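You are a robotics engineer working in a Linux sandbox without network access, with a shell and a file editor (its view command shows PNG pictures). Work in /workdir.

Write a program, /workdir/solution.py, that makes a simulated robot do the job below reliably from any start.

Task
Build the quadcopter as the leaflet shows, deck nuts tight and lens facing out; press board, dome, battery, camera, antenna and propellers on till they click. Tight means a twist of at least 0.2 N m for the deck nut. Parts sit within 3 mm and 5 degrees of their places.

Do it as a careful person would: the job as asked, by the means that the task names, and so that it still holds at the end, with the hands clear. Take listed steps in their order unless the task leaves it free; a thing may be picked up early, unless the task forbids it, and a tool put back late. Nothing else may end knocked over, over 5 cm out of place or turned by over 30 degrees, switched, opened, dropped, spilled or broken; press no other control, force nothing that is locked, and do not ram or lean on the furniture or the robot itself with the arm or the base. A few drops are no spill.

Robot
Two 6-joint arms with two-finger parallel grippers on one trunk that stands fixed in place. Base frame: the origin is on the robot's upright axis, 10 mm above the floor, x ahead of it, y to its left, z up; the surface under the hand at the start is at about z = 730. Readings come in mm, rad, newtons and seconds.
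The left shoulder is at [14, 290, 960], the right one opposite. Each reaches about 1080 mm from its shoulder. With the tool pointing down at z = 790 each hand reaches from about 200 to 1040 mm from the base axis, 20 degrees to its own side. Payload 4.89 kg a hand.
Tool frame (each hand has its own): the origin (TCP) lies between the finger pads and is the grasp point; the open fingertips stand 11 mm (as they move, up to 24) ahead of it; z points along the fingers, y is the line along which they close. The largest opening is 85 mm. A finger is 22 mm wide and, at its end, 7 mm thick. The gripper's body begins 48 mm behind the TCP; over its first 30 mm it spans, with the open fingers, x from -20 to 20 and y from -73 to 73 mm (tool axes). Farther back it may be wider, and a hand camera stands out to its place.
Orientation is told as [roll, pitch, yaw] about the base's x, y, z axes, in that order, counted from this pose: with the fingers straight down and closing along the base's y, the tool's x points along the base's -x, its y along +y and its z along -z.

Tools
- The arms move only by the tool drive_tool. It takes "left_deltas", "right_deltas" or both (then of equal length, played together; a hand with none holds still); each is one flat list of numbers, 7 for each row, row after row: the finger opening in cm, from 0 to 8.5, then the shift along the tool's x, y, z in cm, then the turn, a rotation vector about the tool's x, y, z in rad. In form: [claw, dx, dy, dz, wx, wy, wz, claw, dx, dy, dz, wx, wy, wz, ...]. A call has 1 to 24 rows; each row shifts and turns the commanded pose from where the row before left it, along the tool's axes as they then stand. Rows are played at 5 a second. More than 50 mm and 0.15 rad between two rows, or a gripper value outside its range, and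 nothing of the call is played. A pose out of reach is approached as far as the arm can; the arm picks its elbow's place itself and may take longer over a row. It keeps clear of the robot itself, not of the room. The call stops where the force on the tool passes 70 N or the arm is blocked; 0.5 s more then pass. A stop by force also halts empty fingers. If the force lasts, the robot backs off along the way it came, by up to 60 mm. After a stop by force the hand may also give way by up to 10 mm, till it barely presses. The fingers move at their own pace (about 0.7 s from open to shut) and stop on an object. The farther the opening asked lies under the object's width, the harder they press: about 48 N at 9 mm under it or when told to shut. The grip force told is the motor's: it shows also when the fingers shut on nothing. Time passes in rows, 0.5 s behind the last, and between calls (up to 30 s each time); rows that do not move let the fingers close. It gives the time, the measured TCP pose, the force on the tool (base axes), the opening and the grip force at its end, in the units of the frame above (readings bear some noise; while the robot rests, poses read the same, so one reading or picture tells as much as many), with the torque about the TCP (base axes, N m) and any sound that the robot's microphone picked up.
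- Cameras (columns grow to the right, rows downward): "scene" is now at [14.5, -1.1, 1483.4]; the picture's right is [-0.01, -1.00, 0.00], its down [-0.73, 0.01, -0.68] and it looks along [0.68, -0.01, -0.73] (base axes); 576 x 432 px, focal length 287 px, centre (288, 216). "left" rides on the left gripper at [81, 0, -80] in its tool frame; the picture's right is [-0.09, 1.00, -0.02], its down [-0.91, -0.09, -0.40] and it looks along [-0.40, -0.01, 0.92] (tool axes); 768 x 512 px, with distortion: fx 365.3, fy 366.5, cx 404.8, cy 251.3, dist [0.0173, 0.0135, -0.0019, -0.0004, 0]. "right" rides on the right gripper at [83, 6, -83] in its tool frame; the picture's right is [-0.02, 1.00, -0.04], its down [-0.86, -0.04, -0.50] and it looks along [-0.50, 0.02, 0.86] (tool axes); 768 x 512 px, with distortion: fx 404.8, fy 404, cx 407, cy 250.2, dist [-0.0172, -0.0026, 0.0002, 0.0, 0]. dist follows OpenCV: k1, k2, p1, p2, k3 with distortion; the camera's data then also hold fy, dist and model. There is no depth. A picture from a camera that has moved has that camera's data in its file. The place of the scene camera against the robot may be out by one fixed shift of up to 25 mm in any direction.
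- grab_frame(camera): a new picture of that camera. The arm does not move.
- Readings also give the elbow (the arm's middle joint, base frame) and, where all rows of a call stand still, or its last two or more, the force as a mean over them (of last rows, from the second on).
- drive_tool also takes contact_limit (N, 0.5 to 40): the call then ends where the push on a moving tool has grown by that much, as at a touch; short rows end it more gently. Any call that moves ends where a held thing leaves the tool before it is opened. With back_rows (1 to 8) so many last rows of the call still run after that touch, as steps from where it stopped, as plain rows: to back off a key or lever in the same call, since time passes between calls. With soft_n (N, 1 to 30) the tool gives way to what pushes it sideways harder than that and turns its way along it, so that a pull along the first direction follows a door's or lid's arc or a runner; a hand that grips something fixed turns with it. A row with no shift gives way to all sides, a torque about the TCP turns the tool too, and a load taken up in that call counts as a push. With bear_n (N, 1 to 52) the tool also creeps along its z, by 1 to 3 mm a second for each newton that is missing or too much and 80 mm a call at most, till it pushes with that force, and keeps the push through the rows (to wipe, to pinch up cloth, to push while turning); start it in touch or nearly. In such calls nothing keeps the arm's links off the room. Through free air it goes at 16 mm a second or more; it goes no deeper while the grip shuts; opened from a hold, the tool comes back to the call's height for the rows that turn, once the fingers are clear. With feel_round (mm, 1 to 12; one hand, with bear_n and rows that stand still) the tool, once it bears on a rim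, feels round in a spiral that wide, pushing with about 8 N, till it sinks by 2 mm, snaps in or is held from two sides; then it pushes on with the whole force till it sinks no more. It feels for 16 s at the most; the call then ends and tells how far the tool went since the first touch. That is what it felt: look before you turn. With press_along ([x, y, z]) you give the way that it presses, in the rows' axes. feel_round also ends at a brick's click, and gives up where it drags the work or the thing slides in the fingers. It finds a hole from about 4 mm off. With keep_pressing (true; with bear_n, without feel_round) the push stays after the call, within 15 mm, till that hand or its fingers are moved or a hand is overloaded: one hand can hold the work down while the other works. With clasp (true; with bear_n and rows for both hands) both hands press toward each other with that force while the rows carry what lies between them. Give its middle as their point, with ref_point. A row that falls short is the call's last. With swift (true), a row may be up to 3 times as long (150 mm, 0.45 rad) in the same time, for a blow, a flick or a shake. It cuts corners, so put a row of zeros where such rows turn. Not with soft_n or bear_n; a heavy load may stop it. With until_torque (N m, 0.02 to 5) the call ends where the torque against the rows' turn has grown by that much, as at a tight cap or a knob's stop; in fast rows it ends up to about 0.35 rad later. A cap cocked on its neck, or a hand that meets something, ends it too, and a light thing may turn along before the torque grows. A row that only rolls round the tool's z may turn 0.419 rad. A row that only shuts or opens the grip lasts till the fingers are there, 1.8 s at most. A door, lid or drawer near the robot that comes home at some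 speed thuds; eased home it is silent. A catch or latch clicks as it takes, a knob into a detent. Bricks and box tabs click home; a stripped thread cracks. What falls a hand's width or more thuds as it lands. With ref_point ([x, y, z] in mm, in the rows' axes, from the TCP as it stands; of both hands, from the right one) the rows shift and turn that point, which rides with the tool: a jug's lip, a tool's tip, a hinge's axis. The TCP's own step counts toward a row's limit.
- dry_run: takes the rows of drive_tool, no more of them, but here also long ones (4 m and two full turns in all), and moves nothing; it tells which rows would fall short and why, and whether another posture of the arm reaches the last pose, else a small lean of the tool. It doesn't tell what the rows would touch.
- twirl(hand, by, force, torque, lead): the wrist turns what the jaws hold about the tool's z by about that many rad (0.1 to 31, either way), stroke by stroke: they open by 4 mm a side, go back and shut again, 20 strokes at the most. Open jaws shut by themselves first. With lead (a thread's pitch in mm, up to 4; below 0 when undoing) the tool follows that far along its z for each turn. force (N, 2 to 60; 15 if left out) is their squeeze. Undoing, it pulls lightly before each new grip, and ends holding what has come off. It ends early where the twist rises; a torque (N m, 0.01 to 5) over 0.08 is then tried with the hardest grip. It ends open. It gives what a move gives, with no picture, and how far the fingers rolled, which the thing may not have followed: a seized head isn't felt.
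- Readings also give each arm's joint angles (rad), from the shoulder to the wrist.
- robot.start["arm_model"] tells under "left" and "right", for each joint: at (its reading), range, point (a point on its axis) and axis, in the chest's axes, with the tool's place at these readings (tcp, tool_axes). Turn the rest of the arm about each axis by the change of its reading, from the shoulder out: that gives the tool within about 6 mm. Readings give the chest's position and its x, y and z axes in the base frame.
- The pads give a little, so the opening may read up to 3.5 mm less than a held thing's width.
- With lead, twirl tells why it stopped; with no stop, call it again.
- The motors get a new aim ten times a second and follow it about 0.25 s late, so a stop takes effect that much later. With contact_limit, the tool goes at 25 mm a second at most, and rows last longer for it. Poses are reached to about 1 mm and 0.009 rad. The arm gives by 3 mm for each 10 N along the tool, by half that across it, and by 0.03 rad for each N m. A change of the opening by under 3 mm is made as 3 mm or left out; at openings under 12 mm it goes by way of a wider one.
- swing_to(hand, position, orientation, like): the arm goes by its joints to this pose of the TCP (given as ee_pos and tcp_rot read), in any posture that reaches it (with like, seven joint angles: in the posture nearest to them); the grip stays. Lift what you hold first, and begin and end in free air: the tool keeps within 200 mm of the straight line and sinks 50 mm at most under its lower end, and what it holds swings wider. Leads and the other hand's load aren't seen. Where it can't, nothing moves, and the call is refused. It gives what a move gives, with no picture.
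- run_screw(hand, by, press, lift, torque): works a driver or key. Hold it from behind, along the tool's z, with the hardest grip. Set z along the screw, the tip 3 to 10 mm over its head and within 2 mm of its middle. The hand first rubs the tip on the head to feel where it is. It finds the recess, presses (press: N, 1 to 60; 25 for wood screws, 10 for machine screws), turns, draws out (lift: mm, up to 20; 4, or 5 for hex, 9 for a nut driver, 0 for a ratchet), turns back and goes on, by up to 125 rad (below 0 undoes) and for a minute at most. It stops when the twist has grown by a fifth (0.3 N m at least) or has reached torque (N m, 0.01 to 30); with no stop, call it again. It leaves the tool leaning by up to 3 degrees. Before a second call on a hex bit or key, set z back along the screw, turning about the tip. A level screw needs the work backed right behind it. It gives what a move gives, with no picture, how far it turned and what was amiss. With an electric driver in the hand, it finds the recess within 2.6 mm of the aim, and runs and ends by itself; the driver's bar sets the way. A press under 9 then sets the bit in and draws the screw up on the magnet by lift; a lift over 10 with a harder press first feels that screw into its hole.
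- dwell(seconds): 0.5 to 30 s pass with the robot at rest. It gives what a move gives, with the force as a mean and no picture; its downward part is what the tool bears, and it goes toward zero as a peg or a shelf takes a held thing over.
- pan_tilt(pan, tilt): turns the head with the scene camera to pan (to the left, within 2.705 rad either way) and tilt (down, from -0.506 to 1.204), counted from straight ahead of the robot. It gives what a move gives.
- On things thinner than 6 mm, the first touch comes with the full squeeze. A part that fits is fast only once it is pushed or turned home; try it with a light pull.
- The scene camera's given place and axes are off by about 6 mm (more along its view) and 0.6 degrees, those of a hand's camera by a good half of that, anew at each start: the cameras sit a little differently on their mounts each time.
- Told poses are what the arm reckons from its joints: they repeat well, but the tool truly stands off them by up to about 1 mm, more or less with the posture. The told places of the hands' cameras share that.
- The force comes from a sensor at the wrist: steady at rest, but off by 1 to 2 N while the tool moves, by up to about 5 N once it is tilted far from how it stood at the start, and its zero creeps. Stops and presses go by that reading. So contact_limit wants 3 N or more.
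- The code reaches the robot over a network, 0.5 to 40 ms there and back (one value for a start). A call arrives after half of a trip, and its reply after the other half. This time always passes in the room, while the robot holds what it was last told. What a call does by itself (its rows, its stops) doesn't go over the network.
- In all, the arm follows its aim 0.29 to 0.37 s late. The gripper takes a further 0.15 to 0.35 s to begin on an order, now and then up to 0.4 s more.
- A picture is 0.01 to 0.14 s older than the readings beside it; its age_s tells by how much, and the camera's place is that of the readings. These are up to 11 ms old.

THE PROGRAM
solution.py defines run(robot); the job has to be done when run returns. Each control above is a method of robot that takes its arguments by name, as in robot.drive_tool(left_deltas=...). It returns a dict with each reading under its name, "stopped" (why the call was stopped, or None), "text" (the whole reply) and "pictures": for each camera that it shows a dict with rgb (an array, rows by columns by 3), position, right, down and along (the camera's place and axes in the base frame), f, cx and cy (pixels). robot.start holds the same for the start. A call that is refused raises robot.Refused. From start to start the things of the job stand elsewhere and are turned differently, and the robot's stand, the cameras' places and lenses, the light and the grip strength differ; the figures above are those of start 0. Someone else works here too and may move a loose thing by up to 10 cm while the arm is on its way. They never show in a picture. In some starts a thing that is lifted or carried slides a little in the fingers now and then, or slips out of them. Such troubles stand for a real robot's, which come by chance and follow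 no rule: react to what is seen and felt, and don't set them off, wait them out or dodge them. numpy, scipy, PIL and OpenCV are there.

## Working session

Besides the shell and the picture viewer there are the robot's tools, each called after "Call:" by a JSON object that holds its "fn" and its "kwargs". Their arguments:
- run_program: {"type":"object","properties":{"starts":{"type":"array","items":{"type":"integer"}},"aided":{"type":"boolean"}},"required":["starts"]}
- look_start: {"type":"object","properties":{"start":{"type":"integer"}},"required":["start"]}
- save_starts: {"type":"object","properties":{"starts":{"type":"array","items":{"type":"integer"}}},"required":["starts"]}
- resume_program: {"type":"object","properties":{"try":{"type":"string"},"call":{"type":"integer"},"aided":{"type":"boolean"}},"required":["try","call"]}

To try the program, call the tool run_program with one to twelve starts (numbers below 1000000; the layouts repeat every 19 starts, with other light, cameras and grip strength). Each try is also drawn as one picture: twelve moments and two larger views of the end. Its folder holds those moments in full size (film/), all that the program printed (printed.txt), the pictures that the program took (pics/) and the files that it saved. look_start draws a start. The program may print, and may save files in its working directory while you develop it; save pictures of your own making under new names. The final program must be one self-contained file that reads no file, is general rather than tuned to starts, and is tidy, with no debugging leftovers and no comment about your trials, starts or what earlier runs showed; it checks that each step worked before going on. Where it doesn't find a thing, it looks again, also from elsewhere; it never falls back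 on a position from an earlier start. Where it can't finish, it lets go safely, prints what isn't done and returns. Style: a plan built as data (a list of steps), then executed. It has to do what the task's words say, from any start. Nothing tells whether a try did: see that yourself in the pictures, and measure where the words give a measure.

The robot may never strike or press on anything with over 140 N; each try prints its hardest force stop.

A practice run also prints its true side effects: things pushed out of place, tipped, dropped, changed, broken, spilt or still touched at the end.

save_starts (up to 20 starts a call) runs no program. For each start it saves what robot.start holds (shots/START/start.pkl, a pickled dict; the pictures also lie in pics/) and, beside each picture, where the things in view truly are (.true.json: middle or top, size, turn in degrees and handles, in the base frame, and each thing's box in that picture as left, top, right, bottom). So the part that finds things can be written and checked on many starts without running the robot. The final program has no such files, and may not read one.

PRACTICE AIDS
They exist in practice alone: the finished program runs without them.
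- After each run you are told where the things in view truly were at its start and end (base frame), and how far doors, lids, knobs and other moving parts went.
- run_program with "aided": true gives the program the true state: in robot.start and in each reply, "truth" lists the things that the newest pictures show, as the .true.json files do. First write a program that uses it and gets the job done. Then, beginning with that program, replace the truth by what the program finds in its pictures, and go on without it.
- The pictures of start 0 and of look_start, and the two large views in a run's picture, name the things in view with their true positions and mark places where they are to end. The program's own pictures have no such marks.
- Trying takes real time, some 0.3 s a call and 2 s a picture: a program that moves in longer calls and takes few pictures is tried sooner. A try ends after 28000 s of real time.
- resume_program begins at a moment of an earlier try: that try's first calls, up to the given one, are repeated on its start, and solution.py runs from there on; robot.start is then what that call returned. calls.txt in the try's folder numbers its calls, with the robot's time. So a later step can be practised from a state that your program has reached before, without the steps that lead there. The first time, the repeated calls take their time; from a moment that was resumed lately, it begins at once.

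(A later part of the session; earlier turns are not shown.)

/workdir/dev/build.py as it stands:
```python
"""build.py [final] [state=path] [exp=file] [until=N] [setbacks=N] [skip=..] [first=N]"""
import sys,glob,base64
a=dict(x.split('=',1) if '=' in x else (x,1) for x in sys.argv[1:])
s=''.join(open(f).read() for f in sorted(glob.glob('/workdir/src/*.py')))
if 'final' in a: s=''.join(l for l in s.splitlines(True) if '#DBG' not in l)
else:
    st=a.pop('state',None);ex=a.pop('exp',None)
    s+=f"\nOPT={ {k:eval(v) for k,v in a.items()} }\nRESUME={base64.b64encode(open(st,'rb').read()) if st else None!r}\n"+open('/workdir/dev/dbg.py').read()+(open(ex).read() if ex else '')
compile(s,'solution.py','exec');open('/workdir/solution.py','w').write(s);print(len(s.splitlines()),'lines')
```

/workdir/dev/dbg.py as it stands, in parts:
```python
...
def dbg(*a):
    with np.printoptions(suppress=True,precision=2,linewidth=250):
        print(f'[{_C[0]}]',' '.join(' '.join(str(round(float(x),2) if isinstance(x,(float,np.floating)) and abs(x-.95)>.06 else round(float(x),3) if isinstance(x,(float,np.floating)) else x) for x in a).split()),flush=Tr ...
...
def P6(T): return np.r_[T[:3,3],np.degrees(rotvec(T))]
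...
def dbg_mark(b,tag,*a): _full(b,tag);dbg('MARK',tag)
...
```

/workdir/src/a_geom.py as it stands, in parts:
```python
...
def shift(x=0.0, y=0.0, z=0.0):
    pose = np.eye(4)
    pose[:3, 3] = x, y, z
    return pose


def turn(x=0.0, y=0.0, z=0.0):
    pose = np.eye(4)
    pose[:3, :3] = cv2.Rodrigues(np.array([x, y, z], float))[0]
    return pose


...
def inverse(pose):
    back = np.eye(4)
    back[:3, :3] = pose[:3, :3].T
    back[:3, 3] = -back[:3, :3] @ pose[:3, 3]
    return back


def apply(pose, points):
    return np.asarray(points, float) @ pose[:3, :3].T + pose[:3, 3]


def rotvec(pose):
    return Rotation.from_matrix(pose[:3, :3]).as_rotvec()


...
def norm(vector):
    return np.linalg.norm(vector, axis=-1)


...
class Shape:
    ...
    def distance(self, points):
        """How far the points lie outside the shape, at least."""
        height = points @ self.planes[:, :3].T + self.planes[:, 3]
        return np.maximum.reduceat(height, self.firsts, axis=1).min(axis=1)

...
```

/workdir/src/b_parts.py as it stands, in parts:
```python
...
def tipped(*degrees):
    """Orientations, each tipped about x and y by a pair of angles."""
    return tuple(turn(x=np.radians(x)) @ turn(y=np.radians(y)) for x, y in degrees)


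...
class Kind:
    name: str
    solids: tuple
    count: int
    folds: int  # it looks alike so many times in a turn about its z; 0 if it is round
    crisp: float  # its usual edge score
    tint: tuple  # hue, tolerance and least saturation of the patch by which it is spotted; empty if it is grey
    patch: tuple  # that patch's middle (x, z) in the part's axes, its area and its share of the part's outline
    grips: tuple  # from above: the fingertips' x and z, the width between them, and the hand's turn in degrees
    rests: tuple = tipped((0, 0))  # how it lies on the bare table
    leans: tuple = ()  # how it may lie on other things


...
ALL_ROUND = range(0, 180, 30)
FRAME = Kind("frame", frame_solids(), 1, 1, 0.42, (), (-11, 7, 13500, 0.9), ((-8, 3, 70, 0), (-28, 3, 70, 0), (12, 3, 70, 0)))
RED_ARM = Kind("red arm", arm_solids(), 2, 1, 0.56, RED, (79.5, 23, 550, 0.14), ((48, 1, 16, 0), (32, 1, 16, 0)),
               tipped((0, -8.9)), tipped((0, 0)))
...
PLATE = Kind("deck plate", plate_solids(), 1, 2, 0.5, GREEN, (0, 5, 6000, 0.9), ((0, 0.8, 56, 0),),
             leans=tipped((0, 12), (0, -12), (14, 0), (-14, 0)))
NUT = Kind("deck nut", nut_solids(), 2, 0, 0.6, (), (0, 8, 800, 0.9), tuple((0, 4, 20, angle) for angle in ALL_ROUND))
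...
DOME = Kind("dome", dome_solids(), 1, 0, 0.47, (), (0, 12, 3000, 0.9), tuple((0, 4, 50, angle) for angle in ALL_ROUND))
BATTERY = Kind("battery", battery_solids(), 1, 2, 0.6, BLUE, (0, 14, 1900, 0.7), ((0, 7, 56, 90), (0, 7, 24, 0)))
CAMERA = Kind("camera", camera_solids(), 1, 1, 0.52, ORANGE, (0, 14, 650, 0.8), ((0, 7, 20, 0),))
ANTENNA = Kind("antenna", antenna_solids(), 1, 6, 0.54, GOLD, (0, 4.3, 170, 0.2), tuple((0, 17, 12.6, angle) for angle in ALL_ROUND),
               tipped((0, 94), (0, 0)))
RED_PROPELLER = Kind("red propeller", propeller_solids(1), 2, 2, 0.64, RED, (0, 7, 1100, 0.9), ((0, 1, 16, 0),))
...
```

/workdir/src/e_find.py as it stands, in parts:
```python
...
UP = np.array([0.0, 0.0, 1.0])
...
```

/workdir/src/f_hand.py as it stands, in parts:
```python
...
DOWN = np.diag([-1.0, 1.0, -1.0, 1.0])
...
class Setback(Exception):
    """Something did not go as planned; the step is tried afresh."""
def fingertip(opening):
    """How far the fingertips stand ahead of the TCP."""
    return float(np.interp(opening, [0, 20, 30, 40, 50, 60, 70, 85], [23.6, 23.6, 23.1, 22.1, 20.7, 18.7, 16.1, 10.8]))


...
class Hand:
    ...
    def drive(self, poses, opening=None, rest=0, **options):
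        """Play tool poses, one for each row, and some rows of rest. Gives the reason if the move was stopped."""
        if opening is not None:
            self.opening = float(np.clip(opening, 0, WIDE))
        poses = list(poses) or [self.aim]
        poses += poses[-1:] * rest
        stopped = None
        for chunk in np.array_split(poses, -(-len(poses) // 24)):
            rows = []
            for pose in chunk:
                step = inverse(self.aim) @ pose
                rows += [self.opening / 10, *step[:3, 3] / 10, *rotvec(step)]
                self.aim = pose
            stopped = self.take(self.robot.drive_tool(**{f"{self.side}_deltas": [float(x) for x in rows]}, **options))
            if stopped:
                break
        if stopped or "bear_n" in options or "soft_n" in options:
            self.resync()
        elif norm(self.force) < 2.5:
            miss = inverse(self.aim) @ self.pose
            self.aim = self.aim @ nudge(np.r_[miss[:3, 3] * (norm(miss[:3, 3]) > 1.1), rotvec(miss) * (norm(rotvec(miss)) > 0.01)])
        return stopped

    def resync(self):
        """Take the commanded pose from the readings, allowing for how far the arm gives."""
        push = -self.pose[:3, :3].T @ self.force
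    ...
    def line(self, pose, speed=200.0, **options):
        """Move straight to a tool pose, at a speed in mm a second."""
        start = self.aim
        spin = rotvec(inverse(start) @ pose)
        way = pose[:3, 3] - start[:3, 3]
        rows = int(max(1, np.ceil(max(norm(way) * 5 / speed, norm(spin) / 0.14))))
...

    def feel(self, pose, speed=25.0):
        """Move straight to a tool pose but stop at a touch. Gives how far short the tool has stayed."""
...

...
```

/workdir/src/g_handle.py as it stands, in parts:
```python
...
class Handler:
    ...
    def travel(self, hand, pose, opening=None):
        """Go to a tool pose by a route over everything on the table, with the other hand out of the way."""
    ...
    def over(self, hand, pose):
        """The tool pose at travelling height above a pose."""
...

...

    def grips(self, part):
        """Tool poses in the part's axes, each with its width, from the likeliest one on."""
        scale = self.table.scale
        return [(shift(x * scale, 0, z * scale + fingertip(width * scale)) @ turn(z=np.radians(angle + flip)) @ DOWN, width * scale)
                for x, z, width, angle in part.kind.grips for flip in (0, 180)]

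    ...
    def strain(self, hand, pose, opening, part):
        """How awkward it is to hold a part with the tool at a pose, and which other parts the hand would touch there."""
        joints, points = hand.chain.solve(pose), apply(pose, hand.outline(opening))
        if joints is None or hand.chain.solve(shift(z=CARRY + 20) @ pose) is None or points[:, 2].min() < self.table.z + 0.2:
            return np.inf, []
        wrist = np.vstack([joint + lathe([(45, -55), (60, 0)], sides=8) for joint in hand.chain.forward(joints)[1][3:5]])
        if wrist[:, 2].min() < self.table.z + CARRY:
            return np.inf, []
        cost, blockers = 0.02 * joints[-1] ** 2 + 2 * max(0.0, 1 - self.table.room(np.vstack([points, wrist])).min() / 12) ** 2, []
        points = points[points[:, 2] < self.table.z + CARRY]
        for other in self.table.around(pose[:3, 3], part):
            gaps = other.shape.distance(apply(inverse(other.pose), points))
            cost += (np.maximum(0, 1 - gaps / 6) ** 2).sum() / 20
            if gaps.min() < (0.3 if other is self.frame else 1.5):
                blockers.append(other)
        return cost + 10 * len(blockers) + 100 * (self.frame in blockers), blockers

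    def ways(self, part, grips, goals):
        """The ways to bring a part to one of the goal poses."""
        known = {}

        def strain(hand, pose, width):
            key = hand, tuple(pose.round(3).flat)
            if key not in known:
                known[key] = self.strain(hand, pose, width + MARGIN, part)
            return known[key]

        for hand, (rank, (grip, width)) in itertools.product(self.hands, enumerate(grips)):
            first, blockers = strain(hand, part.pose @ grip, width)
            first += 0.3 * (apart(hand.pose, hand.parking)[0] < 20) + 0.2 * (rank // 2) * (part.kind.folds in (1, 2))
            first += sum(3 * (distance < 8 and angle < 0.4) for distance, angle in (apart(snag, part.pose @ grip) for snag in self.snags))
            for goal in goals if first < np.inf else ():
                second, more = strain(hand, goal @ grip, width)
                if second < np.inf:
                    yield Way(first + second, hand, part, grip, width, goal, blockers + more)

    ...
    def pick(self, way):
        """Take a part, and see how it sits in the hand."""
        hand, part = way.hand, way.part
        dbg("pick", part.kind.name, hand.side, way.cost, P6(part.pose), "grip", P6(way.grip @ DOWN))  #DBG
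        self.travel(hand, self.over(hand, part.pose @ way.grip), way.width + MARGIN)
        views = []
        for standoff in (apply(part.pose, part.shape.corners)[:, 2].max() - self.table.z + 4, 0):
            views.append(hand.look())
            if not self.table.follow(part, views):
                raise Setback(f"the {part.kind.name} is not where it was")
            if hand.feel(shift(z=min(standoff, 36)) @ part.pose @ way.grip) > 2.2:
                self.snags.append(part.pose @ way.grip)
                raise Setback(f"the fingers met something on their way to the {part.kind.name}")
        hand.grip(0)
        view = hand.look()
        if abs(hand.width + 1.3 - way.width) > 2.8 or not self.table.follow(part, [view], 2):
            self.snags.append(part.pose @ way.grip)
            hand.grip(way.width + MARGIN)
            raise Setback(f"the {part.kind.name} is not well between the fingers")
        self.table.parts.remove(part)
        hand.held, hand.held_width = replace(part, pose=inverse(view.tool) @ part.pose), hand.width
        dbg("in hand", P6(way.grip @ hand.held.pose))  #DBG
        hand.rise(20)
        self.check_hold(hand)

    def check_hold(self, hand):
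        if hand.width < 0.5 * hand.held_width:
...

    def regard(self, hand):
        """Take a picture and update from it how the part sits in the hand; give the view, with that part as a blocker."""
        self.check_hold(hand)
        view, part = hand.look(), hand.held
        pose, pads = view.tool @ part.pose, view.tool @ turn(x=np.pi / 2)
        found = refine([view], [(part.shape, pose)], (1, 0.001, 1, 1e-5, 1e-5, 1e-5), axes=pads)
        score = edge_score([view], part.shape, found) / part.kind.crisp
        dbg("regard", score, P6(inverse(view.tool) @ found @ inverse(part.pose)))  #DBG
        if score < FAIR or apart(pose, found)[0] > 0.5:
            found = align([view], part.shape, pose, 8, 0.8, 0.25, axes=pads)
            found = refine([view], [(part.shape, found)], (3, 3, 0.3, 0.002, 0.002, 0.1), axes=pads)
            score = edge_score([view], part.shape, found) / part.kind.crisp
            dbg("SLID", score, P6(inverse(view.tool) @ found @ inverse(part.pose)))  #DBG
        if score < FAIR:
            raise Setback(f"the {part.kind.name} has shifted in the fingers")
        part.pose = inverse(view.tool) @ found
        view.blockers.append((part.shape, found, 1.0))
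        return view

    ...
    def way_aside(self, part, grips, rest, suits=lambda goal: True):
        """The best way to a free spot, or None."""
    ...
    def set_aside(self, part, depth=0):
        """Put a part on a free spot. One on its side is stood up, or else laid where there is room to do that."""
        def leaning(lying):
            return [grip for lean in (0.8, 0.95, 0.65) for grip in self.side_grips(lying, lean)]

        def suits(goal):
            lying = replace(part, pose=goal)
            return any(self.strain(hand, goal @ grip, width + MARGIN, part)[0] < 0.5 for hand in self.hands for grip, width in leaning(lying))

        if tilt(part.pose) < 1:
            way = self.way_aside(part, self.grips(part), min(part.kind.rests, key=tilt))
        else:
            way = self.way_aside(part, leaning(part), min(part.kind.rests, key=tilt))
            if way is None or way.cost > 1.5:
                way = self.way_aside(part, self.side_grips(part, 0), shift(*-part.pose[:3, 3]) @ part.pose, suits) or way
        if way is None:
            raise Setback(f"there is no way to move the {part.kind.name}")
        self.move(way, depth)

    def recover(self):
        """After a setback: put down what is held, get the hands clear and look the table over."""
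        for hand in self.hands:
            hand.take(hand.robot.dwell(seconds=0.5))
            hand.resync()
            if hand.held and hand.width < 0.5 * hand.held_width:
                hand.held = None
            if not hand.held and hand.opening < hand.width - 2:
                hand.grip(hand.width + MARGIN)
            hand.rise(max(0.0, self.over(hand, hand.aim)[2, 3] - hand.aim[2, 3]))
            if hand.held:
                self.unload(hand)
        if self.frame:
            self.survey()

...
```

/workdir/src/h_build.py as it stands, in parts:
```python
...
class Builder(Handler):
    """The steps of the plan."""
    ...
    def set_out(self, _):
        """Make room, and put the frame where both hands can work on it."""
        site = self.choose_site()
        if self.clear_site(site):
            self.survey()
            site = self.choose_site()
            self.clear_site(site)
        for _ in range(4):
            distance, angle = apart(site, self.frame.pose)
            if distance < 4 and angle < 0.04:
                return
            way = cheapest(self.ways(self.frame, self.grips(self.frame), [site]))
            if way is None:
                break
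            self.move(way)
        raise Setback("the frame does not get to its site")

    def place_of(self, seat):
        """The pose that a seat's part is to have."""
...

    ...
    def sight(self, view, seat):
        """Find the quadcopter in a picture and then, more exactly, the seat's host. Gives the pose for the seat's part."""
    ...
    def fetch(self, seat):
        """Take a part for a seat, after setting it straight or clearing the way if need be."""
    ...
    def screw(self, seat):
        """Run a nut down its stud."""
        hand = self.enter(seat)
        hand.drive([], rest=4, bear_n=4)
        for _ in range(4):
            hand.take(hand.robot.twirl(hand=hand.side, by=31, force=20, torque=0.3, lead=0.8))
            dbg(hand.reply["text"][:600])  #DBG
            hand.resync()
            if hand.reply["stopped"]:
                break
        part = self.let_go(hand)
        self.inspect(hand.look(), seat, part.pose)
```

View /workdir/v/m1.png

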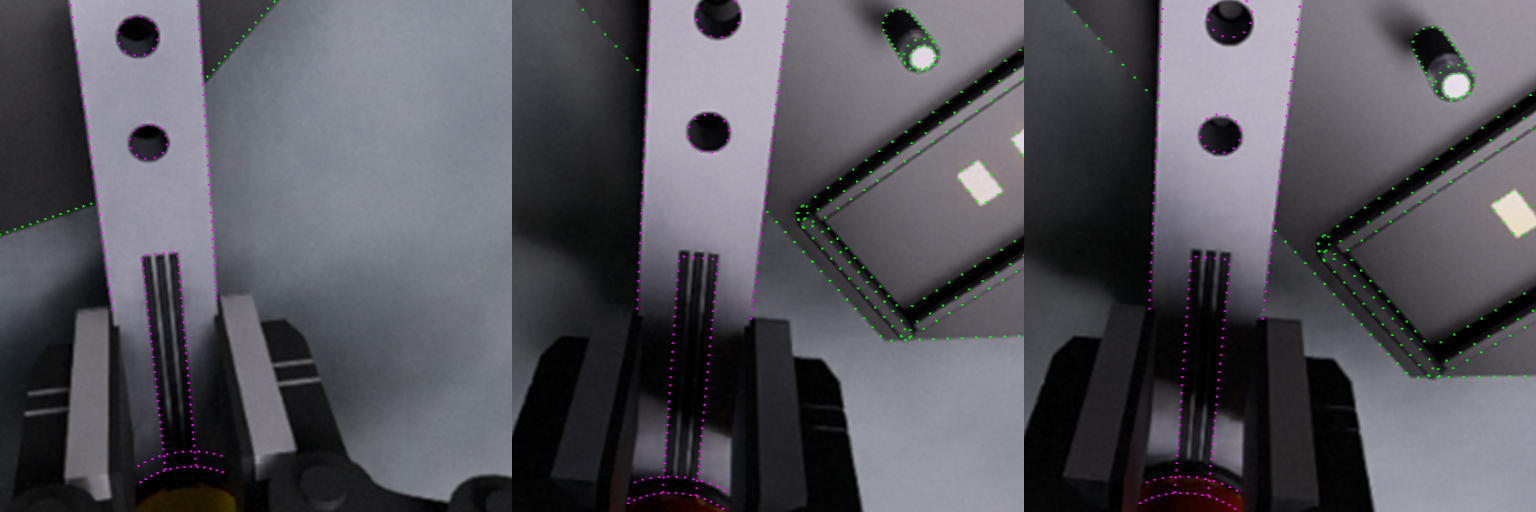

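```bash
cd /workdir && sed -i 's/((48, 1, 16, 0), (32, 1, 16, 0))/((12, 1, 16, 0), (48, 1, 16, 0))/' src/b_parts.py && cat > dev/exp1.py <<'EOF'

def home_in(self,hand,goal):
    hand.line(goal @ inverse(hand.held.pose), 40, rest=1)
    for _ in range(3):
        miss = (goal - hand.pose @ hand.held.pose)[:2, 3].round()
        if not miss.any(): break
        hand.line(shift(*miss) @ hand.aim, rest=1)
def enter(self, seat):
    way = self.fetch(seat)
    hand, spin, scale = way.hand, inverse(self.place_of(seat)) @ way.goal, self.table.scale
    dbg_mark(self, "held", way)  #DBG
    self.travel(hand, self.over(hand, way.goal @ inverse(hand.held.pose)))
    for standoff in (12, 2):
        goal = self.sight(self.regard(hand), seat) @ spin
        if hand.feel(shift(z=seat.lead * scale + standoff) @ goal @ inverse(hand.held.pose)) > 2:
            raise Setback(f"something is in the way of the {seat.kind.name}")
    hand.heard = ""
    rel=lambda:P6(inverse(goal) @ hand.pose @ hand.held.pose)
    offs=[] if seat.kind is NUT else [(1,0),(-1,1)]
    for offset in offs+[(0,0)]*3:
        home_in(self,hand, shift(*offset[:2], seat.lead * scale + 2) @ goal)
        hand.feel(shift(z=-seat.lead * scale - 4) @ hand.aim, 8)
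        dbg("TAP", seat.kind.name, offset, rel())
        if rel()[2] > seat.play * scale:
            hand.drive([], rest=4, bear_n=8)
            dbg("BEAR", rel())
        if rel()[2] > seat.play * scale:
            hand.drive([], rest=4, bear_n=8, feel_round=2.5)
            dbg("FEEL", rel(),hand.reply['clock'],(hand.reply['stopped'] or '')[:250])
        if rel()[2] < seat.play * scale and (offset==(0,0) or 'snap' in hand.heard):
            return hand
        hand.line(shift(z=seat.lead * scale + 3 - rel()[2]) @ hand.pose, 40, rest=1)
        goal = self.sight(self.regard(hand), seat) @ spin
    raise Setback(f"the {seat.kind.name} does not go on to its seat")
Builder.enter=enter
EOF
python dev/build.py state=runs/013_start20/state0137.z exp=dev/exp1.py until=8 setbacks=2
```

```text
1783 lines
```

Call:
{"fn": "resume_program", "kwargs": {"try": "013_start20", "call": 137}}

```text
start 20: the program ran to its end; ended at 376 s after 62 calls; force stops 0; side effects: qc arm2 is still touched; picture: runs/014_start20/film.png
truly, at the start (base frame, mm): quadcopter frame middle [655.0, -160.0, 757.0], turned -99.0 degrees; red motor arm middle [655.0, 181.0, 759.0], turned 169.0 degrees; yellow motor arm middle [848.0, 114.0, 759.0], turned 97.0 degrees; red motor arm middle [527.0, -203.0, 759.0], turned -92.0 degrees; yellow motor arm middle [662.0, 84.0, 759.0], turned -84.0 degrees; deck plate middle [539.0, -61.0, 749.0], turned -160.0 degrees; deck nut middle [505.0, -626.0, 748.0], turned -174.0 degrees; deck nut middle [656.0, -18.0, 748.0], turned -118.0 degrees; flight board middle [724.0, -240.0, 747.0], turned 24.0 degrees; clear dome middle [500.0, -472.0, 758.0], turned -176.0 degrees; flight battery middle [430.0, -501.0,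 752.0], turned 5.0 degrees; flight camera middle [529.0, -565.0, 752.0], turned -14.0 degrees; stub antenna middle [849.0, -156.0, 748.0], turned 77.0 degrees; red propeller middle [771.0, -300.0, 750.0], turned -5.0 degrees; yellow propeller middle [681.0, -562.0, 750.0], turned -7.0 degrees; red propeller middle [719.0, -476.0, 750.0], turned -123.0 degrees
truly, at the end (base frame, mm): quadcopter frame middle [599.0, -134.0, 757.0], turned -102.0 degrees; red motor arm middle [625.0, -191.0, 764.0], turned -60.0 degrees; yellow motor arm middle [848.0, 114.0, 759.0], turned 97.0 degrees; red motor arm middle [630.0, -188.0, 801.0], turned -55.0 degrees; yellow motor arm middle [532.0, -171.0, 764.0], turned -144.0 degrees; deck plate middle [663.0, -352.0, 749.0], turned 90.0 degrees; deck nut middle [656.0, -18.0, 748.0], turned -118.0 degrees; flight board middle [724.0, -240.0, 747.0], turned 24.0 degrees; clear dome middle [500.0, -472.0, 758.0], turned -176.0 degrees; flight battery middle [430.0, -501.0, 752.0], turned 5.0 degrees; flight camera middle [529.0, -565.0, 752.0], turned -14.0 degrees; stub antenna middle [849.0, -156.0, 748.0], turned 77.0 degrees; yellow propeller middle [681.0, -562.0, 750.0], turned -7.0 degrees; red propeller middle [719.0, -476.0, 750.0], turned -123.0 degrees; yellow propeller middle [553.0, -301.0, 750.0], turned -176.0 degrees; arm rest bar middle [566.0, 77.0, 748.0], turned -72.0 degrees
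lay a red arm on the frame: the red arm has slipped out of the fingers
lay a red arm on the frame: something is in the way of the red arm
```

```bash
cd /workdir; grep -E "=====|TAP|BEAR|FEEL|SETB|SLID|INSP|pick|rolled" runs/014*/log.txt | cut -c1-330; tail -12 runs/014*/log.txt | cut -c1-700
```

```text
[137] ===== 3 lay a red arm on the frame cpu 0.78
[137] pick red arm right 0.8 [691.51 173.81 743.57 13.08 -1.31 168.1 ] grip [47.56 0. 24.59 0. 0. 0. ]
[155] TAP red arm (1, 0) [-0.53 0.5 7.54 0.05 -0.1 -0.01]
[156] BEAR [-0.23 0.8 6.97 0.05 -0.56 -0.01]
[157] FEEL [-1.13 3.53 6.29 -0.35 0.7 0.39] 312.4
[158] SETBACK lay a red arm on the frame the red arm has slipped out of the fingers
[187] pick red arm right 1.83 [ 507.66 -376.39 743.57 13.89 -0.12 178.45] grip [ 11.89 0. 24.59 0. 0. 180. ]
[199] SETBACK lay a red arm on the frame something is in the way of the red arm
[194] . r 368.1 [ 500.9 -376.3 771. ] F [ 0.2 0.4 -0.3] Tz 0.02 w 15.9 60.6
[195] follow red arm 1.4 [ 0.04 -0.27 -0.01 -0.01 0. -0.06] True
[195] in hand [ 0.97 -0. -1.56 -0.05 0.05 -0.13]
[196] . r 369.2 [ 499.9 -376.1 790.2] F [ 0.3 0.6 -1.2] Tz 0.01 w 15.7 61.1
[196] MARK held
[197] . r 373.7 [ 612.9 -166. 854.6] F [-0.1 -0.1 -0.3] Tz 0.0 w 15.7 60.6
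[198] regard 1.31 [ 0. -0.03 -0. -0. 0. -0. ]
[198] follow frame 1.06 [-0.02 0.69 0. -0. 0. 0.12] True
[198] host [ 0.05 -0.73 -0. 0. -0. -0.6 ] 0.58
[199] . r 376.3 [ 613. -165. 818.3] F [0. 0.5 0.2] Tz 0.02 w 15.7 60.1 the force on the tool changed by as much as was asked; the commanded pose now lies on the
[199] SETBACK lay a red arm on the frame something is in the way of the red arm
[199] END
```

```bash
cd /workdir && python - <<'EOF'
p='src/g_handle.py';s=open(p).read()
s=s.replace('''    def grips(self, part):
        """Tool poses in the part's axes, each with its width, from the likeliest one on."""
        scale = self.table.scale
        return [(shift(x * scale, 0, z * scale + fingertip(width * scale)) @ turn(z=np.radians(angle + flip)) @ DOWN, width * scale)
                for x, z, width, angle in part.kind.grips for flip in (0, 180)]''','''    def grips(self, listed):
        """Tool poses in a part's axes, each with its width."""
        scale = self.table.scale
        return [(shift(x * scale, 0, z * scale + fingertip(width * scale)) @ turn(z=np.radians(angle + flip)) @ DOWN, width * scale)
                for x, z, width, angle in listed for flip in (0, 180)]''')
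s=s.replace("for hand, (rank, (grip, width)) in itertools.product(self.hands, enumerate(grips)):","for hand, (grip, width) in itertools.product(self.hands, grips):")
s=s.replace(" + 0.2 * (rank // 2) * (part.kind.folds in (1, 2))","")
s=s.replace("self.way_aside(part, self.grips(part), min","self.way_aside(part, self.grips(part.kind.grips + part.kind.spare), min")
s=s.replace('''            gaps = other.shape.distance(apply(inverse(other.pose), points))
            cost += (np.maximum(0, 1 - gaps / 6) ** 2).sum() / 20
            if gaps.min() < (0.3 if other is self.frame else 1.5):''','''            gap, beside = (other.shape.distance(apply(inverse(other.pose), points + lift * UP)).min(initial=99) for lift in (0, 4))
            cost += max(0, 1 - beside / 5) ** 2
            if gap < (0.3 if other is self.frame else 1.5):''')
open(p,'w').write(s)
p='src/h_build.py';s=open(p).read()
s=s.replace("self.grips(self.frame)","self.grips(FRAME.grips)").replace("self.grips(part)","self.grips(part.kind.grips)")
open(p,'w').write(s)
p='src/b_parts.py';s=open(p).read()
s=s.replace('''    rests: tuple = tipped((0, 0))  #''','''    spare: tuple = ()  # more grips, good only for moving it about the table
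    rests: tuple = tipped((0, 0))  #''')
s=s.replace("((-8, 3, 70, 0), (-28, 3, 70, 0), (12, 3, 70, 0))","((-8, 3, 70, 0),)")
s=s.replace("((12, 1, 16, 0), (48, 1, 16, 0)),\n               tipped","((12, 1, 16, 0),),\n               ((48, -3, 16, 0),), tipped")
s=s.replace("             leans=tipped((0, 12)","             ((20, 0.8, 56, 0), (-20, 0.8, 56, 0)), leans=tipped((0, 12)")
s=s.replace("((0, 7, 56, 90), (0, 7, 24, 0))","((0, 7, 56, 90),), ((0, 7, 24, 0),)")
s=s.replace("               tipped((0, 94), (0, 0)))","               rests=tipped((0, 94), (0, 0)))")
open(p,'w').write(s)
EOF
sed -i "s/(hand.reply\['stopped'\] or '')\[:250\]/hand.reply['text'][:200]/" dev/exp1.py
python dev/build.py state=runs/013_start20/state0137.z exp=dev/exp1.py until=8 setbacks=1
```

```text
1784 lines
```

Call:
{"fn": "resume_program", "kwargs": {"try": "013_start20", "call": 137}}

```text
start 20: the program ran to its end; ended at 419 s after 106 calls; force stops 0; side effects: none; picture: runs/015_start20/film.png
truly, at the start (base frame, mm): quadcopter frame middle [655.0, -160.0, 757.0], turned -99.0 degrees; red motor arm middle [655.0, 181.0, 759.0], turned 169.0 degrees; yellow motor arm middle [848.0, 114.0, 759.0], turned 97.0 degrees; red motor arm middle [527.0, -203.0, 759.0], turned -92.0 degrees; yellow motor arm middle [662.0, 84.0, 759.0], turned -84.0 degrees; deck plate middle [539.0, -61.0, 749.0], turned -160.0 degrees; deck nut middle [505.0, -626.0, 748.0], turned -174.0 degrees; deck nut middle [656.0, -18.0, 748.0], turned -118.0 degrees; flight board middle [724.0, -240.0, 747.0], turned 24.0 degrees; clear dome middle [500.0, -472.0, 758.0], turned -176.0 degrees; flight battery middle [430.0, -501.0, 752.0], turned 5.0 degrees; flight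 camera middle [529.0, -565.0, 752.0], turned -14.0 degrees; stub antenna middle [849.0, -156.0, 748.0], turned 77.0 degrees; red propeller middle [771.0, -300.0, 750.0], turned -5.0 degrees; yellow propeller middle [681.0, -562.0, 750.0], turned -7.0 degrees; red propeller middle [719.0, -476.0, 750.0], turned -123.0 degrees
truly, at the end (base frame, mm): quadcopter frame middle [599.0, -129.0, 757.0], turned -99.0 degrees; red motor arm middle [630.0, -184.0, 764.0], turned -53.0 degrees; yellow motor arm middle [645.0, -88.0, 764.0], turned 34.0 degrees; red motor arm middle [548.0, -71.0, 764.0], turned 126.0 degrees; yellow motor arm middle [533.0, -169.0, 764.0], turned -143.0 degrees; deck plate middle [595.0, -165.0, 771.0], turned 88.0 degrees; deck nut middle [656.0, -18.0, 748.0], turned -118.0 degrees; flight board middle [724.0, -240.0, 747.0], turned 24.0 degrees; clear dome middle [500.0, -472.0, 758.0], turned -176.0 degrees; flight battery middle [430.0, -501.0, 752.0], turned 5.0 degrees; flight camera middle [529.0, -565.0, 752.0], turned -14.0 degrees; stub antenna middle [849.0, -156.0, 748.0], turned 77.0 degrees; red propeller middle [771.0, -300.0, 750.0], turned -5.0 degrees; yellow propeller middle [681.0, -562.0, 750.0], turned -7.0 degrees; red propeller middle [719.0, -476.0, 750.0], turned -123.0 degrees; yellow propeller middle [553.0, -301.0, 750.0], turned -176.0 degrees
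lay a deck plate on the frame: the right hand did not get where it was sent (stopped in row 9 (right hand): the held thing left the tool; the commanded pose is now the measured one)
```

```bash
cd /workdir; grep -E "=====|TAP|BEAR|FEEL|SETB|SLID|INSP|pick|rolled" runs/015*/log.txt | cut -c1-300; tail -12 runs/015*/log.txt | cut -c1-700
```

```text
[137] ===== 3 lay a red arm on the frame cpu 0.58
[137] pick red arm right 0.81 [691.51 173.81 743.57 13.08 -1.31 168.1 ] grip [11.89 0. 24.59 0. 0. 0. ]
[149] SLID 1.11 [-2.01 -0.03 1.64 0.01 4.76 0.16]
[154] TAP red arm (1, 0) [0.48 1.46 7.28 0.24 0.14 0.05]
[155] BEAR [0.54 1.49 7.18 0.13 0.14 0.04]
[156] FEEL [-0.34 -0.58 0.09 0.75 0.2 0.09] 299.3 clock: 299.3 left_ee_pos: [329.8, 559.9, 1020.1] left_tcp_rot: [-0.002, 0.0, -0.004] left_ft_force: [-0.7, 0.1, 0.3] left_mean force: [-0.58, -0.04, 0.34] left_torque: [0.0, -0.08, 0.0] left_grip_widt
[160] TAP red arm (-1, 1) [-0.55 -0.29 6.43 -0.05 -0.2 0.17]
[161] BEAR [-0.68 0.15 -0.47 0.18 -0.2 0.19]
[167] TAP red arm (0, 0) [-0.46 0.25 0.08 -0.33 0.09 -0.43]
[171] INSPECT red arm 1.22 [-0.02 0.19 -0.59 0.05 0.11 -0.12] -0.5
[171] ===== 4 lay a yellow arm on the frame cpu 2.56
[171] pick yellow arm left 1.8 [852.94 76.18 743.57 7.55 -6.65 97. ] grip [11.89 0. 24.59 0. 0. 0. ]
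[187] TAP yellow arm (1, 0) [ 0.41 -0.63 6.75 0.17 0.14 -0.11]
[188] BEAR [ 0.5 -0.91 -0.08 0.17 0.03 -0.11]
[192] TAP yellow arm (-1, 1) [-0.12 1.07 -0.11 -0.23 -0.14 -0.09]
[199] TAP yellow arm (0, 0) [-0.13 0.43 -0.08 0.17 0.03 0.05]
[203] INSPECT yellow arm 1.21 [-0. 0.23 -0.13 -0.07 -0.13 -0.31] 0.05
[203] ===== 5 lay a red arm on the frame cpu 4.29
[203] pick red arm right 0.88 [ 507.48 -376.51 743.57 13.89 -0.12 178.46] grip [ 11.89 0. 24.59 0. 0. 180. ]
[219] TAP red arm (1, 0) [-0.65 -0.06 6.57 0.18 -0.17 -0.49]
[220] BEAR [-0.6 -0.24 0.19 0.24 -0.06 -0.49]
[224] TAP red arm (-1, 1) [ 1.58 0.25 7.55 -0.16 0.23 0.14]
[225] BEAR [ 1.49 0.03 7.57 -0.16 0.35 0.14]
[226] FEEL [ 1.79 0.52 -0.03 -0.11 -0.17 0.02] 396.1 clock: 396.1 left_ee_pos: [328.9, 559.8, 1019.8] left_tcp_rot: [0.0, -0.001, 0.002] left_ft_force: [-0.7, -1.0, 0.3] left_mean force: [-0.74, -0.86, 0.37] left_torque: [0.15, -0.09, 0.0] left_grip_wid
[230] TAP red arm (0, 0) [-0.05 -0.22 -0.01 -0.1 -0.06 0.19]
[234] INSPECT red arm 0.64 [-0. 0.03 -0.25 0.16 0.11 -0.32] 0.924
[234] ===== 6 lay a deck plate on the frame cpu 6.01
[234] pick deck plate right 0.32 [ 662.64 -352.14 741.21 0. -0. 0.18] grip [ 0. 0. 20.39 0. 0. 0. ]
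[243] SETBACK lay a deck plate on the frame the right hand did not get where it was sent (stopped in row 9 (right hand): the held thing left the tool; the commanded pose is now the measured one)
[236] follow deck plate 1.32 [-0.1 0.26 -0. -0. 0. 0.03] True
[237] . r 411.1 [ 662.4 -352.2 781. ] F [-0.2 0.3 0.2] Tz 0.01 w 64.4 0.1
[238] follow deck plate 1.25 [ 0.27 -0.09 0. 0. 0. -0.03] True
[239] . r 413.0 [ 662.4 -352.5 762.3] F [0.2 0. 0.1] Tz 0.0 w 64.4 0.0
[240] . r 415.0 [ 662.4 -352.5 762.5] F [-0.4 -0.4 1.6] Tz 0.01 w 55.1 59.9
[241] follow deck plate 1.2 [-0.09 -0.12 -0. -0. -0. 0.03] True
[241] in hand [ 0.13 0.04 -0.55 -0.23 0.09 -0.12]
[242] . r 416.2 [ 663. -352.6 781.7] F [ 0.4 0.1 -1.3] Tz 0.0 w 55.1 60.0
[242] MARK held
[243] . r 418.8 [ 589.6 -128.4 836.4] F [ 0.3 -0.1 -0.6] Tz 0.02 w 0.0 20.6 the held thing left the tool; the commanded pose is now the measured one
[243] SETBACK lay a deck plate on the frame the right hand did not get where it was sent (stopped in row 9 (right hand): the held thing left the tool; the commanded pose is now the measured one)
[243] END
```

```bash
cd /workdir && python - <<'EOF'
p='src/g_handle.py';s=open(p).read()
i=s.index("        self.check_hold(hand)\n\n    def check_hold");j=s.index("    def regard")
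s=s[:i]+"\n"+s[j:]
s=s.replace("        self.check_hold(hand)\n","")
s=s.replace('''            if hand.held and hand.width < 0.5 * hand.held_width:
                hand.held = None
''','')
open(p,'w').write(s)
p='src/f_hand.py';s=open(p).read()
s=s.replace('''(norm(rotvec(miss)) > 0.01)])
        return stopped''','''(norm(rotvec(miss)) > 0.01)])
        if self.held and (self.width < 0.5 * self.held_width or "left the tool" in (stopped or "")):
            part, self.held = self.held, None
            raise Setback(f"the {part.kind.name} has slipped out of the fingers")
        return stopped''')
open(p,'w').write(s)
EOF
sed -i "s/offs=\[\] if seat.kind is NUT/offs=[] if seat.kind in (NUT,RED_ARM,YELLOW_ARM)/; s/hand.reply\['text'\]\[:200\]/hand.reply['text'][-200:]/" dev/exp1.py
sed -i 's/dbg(hand.reply\["text"\]\[:600\])/dbg("TWIRL", hand.reply["stopped"], hand.reply["text"][-300:])/' src/h_build.py
python dev/build.py exp=dev/exp1.py until=8 setbacks=3
```

```text
1778 lines
```

Call:
{"fn": "run_program", "kwargs": {"starts": [0,22,24,26]}}

```text
start 0: the program ran to its end; ended at 713 s after 286 calls; force stops 0; side effects: none; picture: runs/016_start0/film.png
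truly, at the start (base frame, mm): quadcopter frame middle [844.0, -77.0, 746.0], turned 83.0 degrees; red motor arm middle [692.0, 376.0, 747.0], turned 64.0 degrees; yellow motor arm middle [676.0, 31.0, 747.0], turned -19.0 degrees; red motor arm middle [770.0, 58.0, 747.0], turned -91.0 degrees; yellow motor arm middle [547.0, 11.0, 747.0], turned 92.0 degrees; deck plate middle [676.0, -112.0, 738.0], turned -135.0 degrees; deck nut middle [885.0, 273.0, 737.0], turned -125.0 degrees; deck nut middle [650.0, 262.0, 737.0], turned 72.0 degrees; flight board middle [847.0, 103.0, 736.0], turned -124.0 degrees; clear dome middle [572.0, -195.0, 747.0], turned -22.0 degrees; flight battery middle [741.0, -334.0, 741.0], turned 108.0 degrees; flight camera middle [778.0, -211.0, 741.0], turned -100.0 degrees; stub antenna middle [632.0, -422.0, 737.0], turned 111.0 degrees; red propeller middle [513.0, -283.0, 738.0], turned -89.0 degrees; yellow propeller middle [680.0, -250.0, 738.0], turned -25.0 degrees; red propeller middle [837.0, -304.0, 738.0], turned -93.0 degrees
truly, at the end (base frame, mm): quadcopter frame middle [670.0, -43.0, 746.0], turned -6.0 degrees; red motor arm middle [616.0, -97.0, 753.0], turned -139.0 degrees; yellow motor arm middle [624.0, -1.0, 753.0], turned 131.0 degrees; red motor arm middle [721.0, -9.0, 753.0], turned 42.0 degrees; yellow motor arm middle [711.0, -106.0, 753.0], turned -50.0 degrees; deck plate middle [669.0, -54.0, 759.0], turned 174.0 degrees; deck nut middle [885.0, 273.0, 737.0], turned -125.0 degrees; deck nut middle [664.0, -92.0, 763.0], turned -7.0 degrees; flight board middle [847.0, 103.0, 736.0], turned -124.0 degrees; clear dome middle [500.0, -150.0, 747.0], turned 4.0 degrees; flight battery middle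 [741.0, -334.0, 741.0], turned 108.0 degrees; flight camera middle [778.0, -211.0, 741.0], turned -100.0 degrees; stub antenna middle [632.0, -422.0, 737.0], turned 111.0 degrees; red propeller middle [513.0, -283.0, 738.0], turned -89.0 degrees; yellow propeller middle [680.0, -251.0, 738.0], turned -20.0 degrees; red propeller middle [837.0, -304.0, 738.0], turned -93.0 degrees
screw a deck nut on: the quadcopter is not where it was
screw a deck nut on: the frame is not to be seen
screw a deck nut on: the frame is not to be seen

start 22: the program ran to its end; ended at 499 s after 327 calls; force stops 0; side effects: none; picture: runs/016_start22/film.png
truly, at the start (base frame, mm): quadcopter frame middle [578.0, 87.0, 749.0], turned 84.0 degrees; red motor arm middle [665.0, 511.0, 750.0], turned 145.0 degrees; yellow motor arm middle [669.0, 208.0, 750.0], turned -104.0 degrees; red motor arm middle [759.0, 403.0, 750.0], turned 14.0 degrees; yellow motor arm middle [458.0, 289.0, 750.0], turned -2.0 degrees; deck plate middle [457.0, 159.0, 740.0], turned -179.0 degrees; deck nut middle [621.0, -41.0, 740.0], turned 60.0 degrees; deck nut middle [640.0, -234.0, 740.0], turned -94.0 degrees; flight board middle [821.0, 143.0, 739.0], turned 128.0 degrees; clear dome middle [521.0, -338.0, 749.0], turned 81.0 degrees; flight battery middle [721.0, -291.0, 743.0], turned -18.0 degrees; flight camera middle [526.0, -75.0, 744.0], turned 30.0 degrees; red propeller middle [608.0, -112.0, 741.0], turned 90.0 degrees; yellow propeller middle [808.0, -219.0, 741.0], turned 53.0 degrees; red propeller middle [547.0, -251.0, 741.0], turned -35.0 degrees; yellow propeller middle [828.0, -110.0, 741.0], turned 62.0 degrees
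truly, at the end (base frame, mm): quadcopter frame middle [619.0, 49.0, 749.0], turned 85.0 degrees; red motor arm middle [671.0, -2.0, 755.0], turned -50.0 degrees; yellow motor arm middle [579.0, 7.0, 755.0], turned -141.0 degrees; red motor arm middle [588.0, 98.0, 755.0], turned 130.0 degrees; yellow motor arm middle [680.0, 90.0, 755.0], turned 39.0 degrees; deck plate middle [630.0, 48.0, 761.0], turned -95.0 degrees; deck nut middle [621.0, -41.0, 740.0], turned 60.0 degrees; deck nut middle [640.0, -234.0, 740.0], turned -94.0 degrees; flight board middle [821.0, 143.0, 739.0], turned 128.0 degrees; clear dome middle [521.0, -338.0, 749.0], turned 81.0 degrees; flight battery middle [721.0, -291.0, 743.0], turned -18.0 degrees; flight camera middle [526.0, -75.0, 744.0], turned 30.0 degrees; stub antenna middle [472.0, 66.0, 740.0], turned 121.0 degrees; red propeller middle [608.0, -112.0, 741.0], turned 90.0 degrees; yellow propeller middle [808.0, -219.0, 741.0], turned 53.0 degrees; red propeller middle [547.0, -251.0, 741.0], turned -35.0 degrees
lay a deck plate on the frame: the deck plate has slipped out of the fingers
lay a deck plate on the frame: no deck plate is to be seen
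lay a deck plate on the frame: no deck plate is to be seen

start 24: the program ran to its end; ended at 844 s after 322 calls; force stops 0; side effects: none; picture: runs/016_start24/film.png
truly, at the start (base frame, mm): quadcopter frame middle [556.0, 79.0, 749.0], turned -101.0 degrees; red motor arm middle [595.0, 429.0, 750.0], turned 113.0 degrees; yellow motor arm middle [413.0, 183.0, 750.0], turned -88.0 degrees; red motor arm middle [568.0, 180.0, 750.0], turned -141.0 degrees; yellow motor arm middle [452.0, 292.0, 750.0], turned -24.0 degrees; deck plate middle [729.0, 247.0, 741.0], turned 159.0 degrees; deck nut middle [580.0, 509.0, 741.0], turned 94.0 degrees; deck nut middle [573.0, -223.0, 741.0], turned 18.0 degrees; flight board middle [732.0, -134.0, 739.0], turned 50.0 degrees; clear dome middle [476.0, -306.0, 750.0], turned 12.0 degrees; flight battery middle [744.0, 120.0, 744.0], turned 152.0 degrees; flight camera middle [575.0, 240.0, 744.0], turned -11.0 degrees; stub antenna middle [420.0, -73.0, 741.0], turned 96.0 degrees; red propeller middle [556.0, 10.0, 742.0], turned 163.0 degrees; yellow propeller middle [431.0, 13.0, 742.0], turned 117.0 degrees; red propeller middle [503.0, -73.0, 742.0], turned -158.0 degrees
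truly, at the end (base frame, mm): quadcopter frame middle [598.0, 125.0, 749.0], turned 35.0 degrees; red motor arm middle [595.0, 53.0, 756.0], turned -97.0 degrees; yellow motor arm middle [540.0, 127.0, 756.0], turned 173.0 degrees; red motor arm middle [614.0, 182.0, 756.0], turned 83.0 degrees; yellow motor arm middle [668.0, 107.0, 756.0], turned -8.0 degrees; deck plate middle [605.0, 117.0, 762.0], turned -145.0 degrees; deck nut middle [625.0, 87.0, 766.0], turned 121.0 degrees; deck nut middle [573.0, -223.0, 741.0], turned 18.0 degrees; flight board middle [732.0, -134.0, 739.0], turned 50.0 degrees; clear dome middle [476.0, -306.0, 750.0], turned 12.0 degrees; flight battery middle [524.0, -38.0, 744.0], turned 124.0 degrees; flight camera middle [579.0, 249.0, 744.0], turned -1.0 degrees; stub antenna middle [420.0, -73.0, 741.0], turned 96.0 degrees; red propeller middle [629.0, 204.0, 742.0], turned 177.0 degrees; yellow propeller middle [431.0, 13.0, 742.0], turned 117.0 degrees; red propeller middle [488.0, -79.0, 742.0], turned -148.0 degrees
lay a deck plate on the frame: the quadcopter is not where it was
lay a deck plate on the frame: the quadcopter is not where it was
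screw a deck nut on: the quadcopter is not where it was

start 26: the program ran to its end; ended at 370 s after 231 calls; force stops 0; side effects: qc rest is still touched; picture: runs/016_start26/film.png
truly, at the start (base frame, mm): quadcopter frame middle [606.0, -12.0, 762.0], turned -69.0 degrees; red motor arm middle [613.0, 192.0, 763.0], turned -73.0 degrees; yellow motor arm middle [422.0, 258.0, 763.0], turned -70.0 degrees; red motor arm middle [546.0, 55.0, 763.0], turned -147.0 degrees; yellow motor arm middle [647.0, -164.0, 763.0], turned 11.0 degrees; deck plate middle [533.0, 220.0, 754.0], turned -1.0 degrees; deck nut middle [641.0, 274.0, 753.0], turned -47.0 degrees; deck nut middle [696.0, -210.0, 753.0], turned -119.0 degrees; flight board middle [508.0, -246.0, 752.0], turned 58.0 degrees; clear dome middle [818.0, -73.0, 763.0], turned -162.0 degrees; flight battery middle [764.0, -146.0, 756.0], turned -36.0 degrees; flight camera middle [709.0, -253.0, 757.0], turned -75.0 degrees; stub antenna middle [590.0, 363.0, 753.0], turned 111.0 degrees; red propeller middle [588.0, -251.0, 754.0], turned 49.0 degrees; yellow propeller middle [726.0, -361.0, 754.0], turned -44.0 degrees; red propeller middle [619.0, -349.0, 754.0], turned 174.0 degrees
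truly, at the end (base frame, mm): quadcopter frame middle [588.0, -5.0, 762.0], turned -54.0 degrees; red motor arm middle [645.0, -21.0, 768.0], turned -8.0 degrees; yellow motor arm middle [589.0, 54.0, 768.0], turned 81.0 degrees; red motor arm middle [514.0, -2.0, 768.0], turned 171.0 degrees; yellow motor arm middle [569.0, -77.0, 768.0], turned -99.0 degrees; deck plate middle [533.0, 220.0, 754.0], turned -1.0 degrees; deck nut middle [641.0, 274.0, 753.0], turned -47.0 degrees; deck nut middle [696.0, -210.0, 753.0], turned -119.0 degrees; flight board middle [508.0, -246.0, 752.0], turned 58.0 degrees; clear dome middle [818.0, -73.0, 763.0], turned -162.0 degrees; flight battery middle [764.0, -146.0, 756.0], turned -36.0 degrees; flight camera middle [709.0, -253.0, 757.0], turned -75.0 degrees; red propeller middle [588.0, -251.0, 754.0], turned 49.0 degrees; yellow propeller middle [726.0, -361.0, 754.0], turned -44.0 degrees; red propeller middle [619.0, -349.0, 754.0], turned 174.0 degrees; yellow propeller middle [643.0, -98.0, 754.0], turned 25.0 degrees
lay a deck plate on the frame: the fingers met something on their way to the deck plate
lay a deck plate on the frame: the fingers met something on their way to the deck plate
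lay a deck plate on the frame: the fingers met something on their way to the deck plate
```

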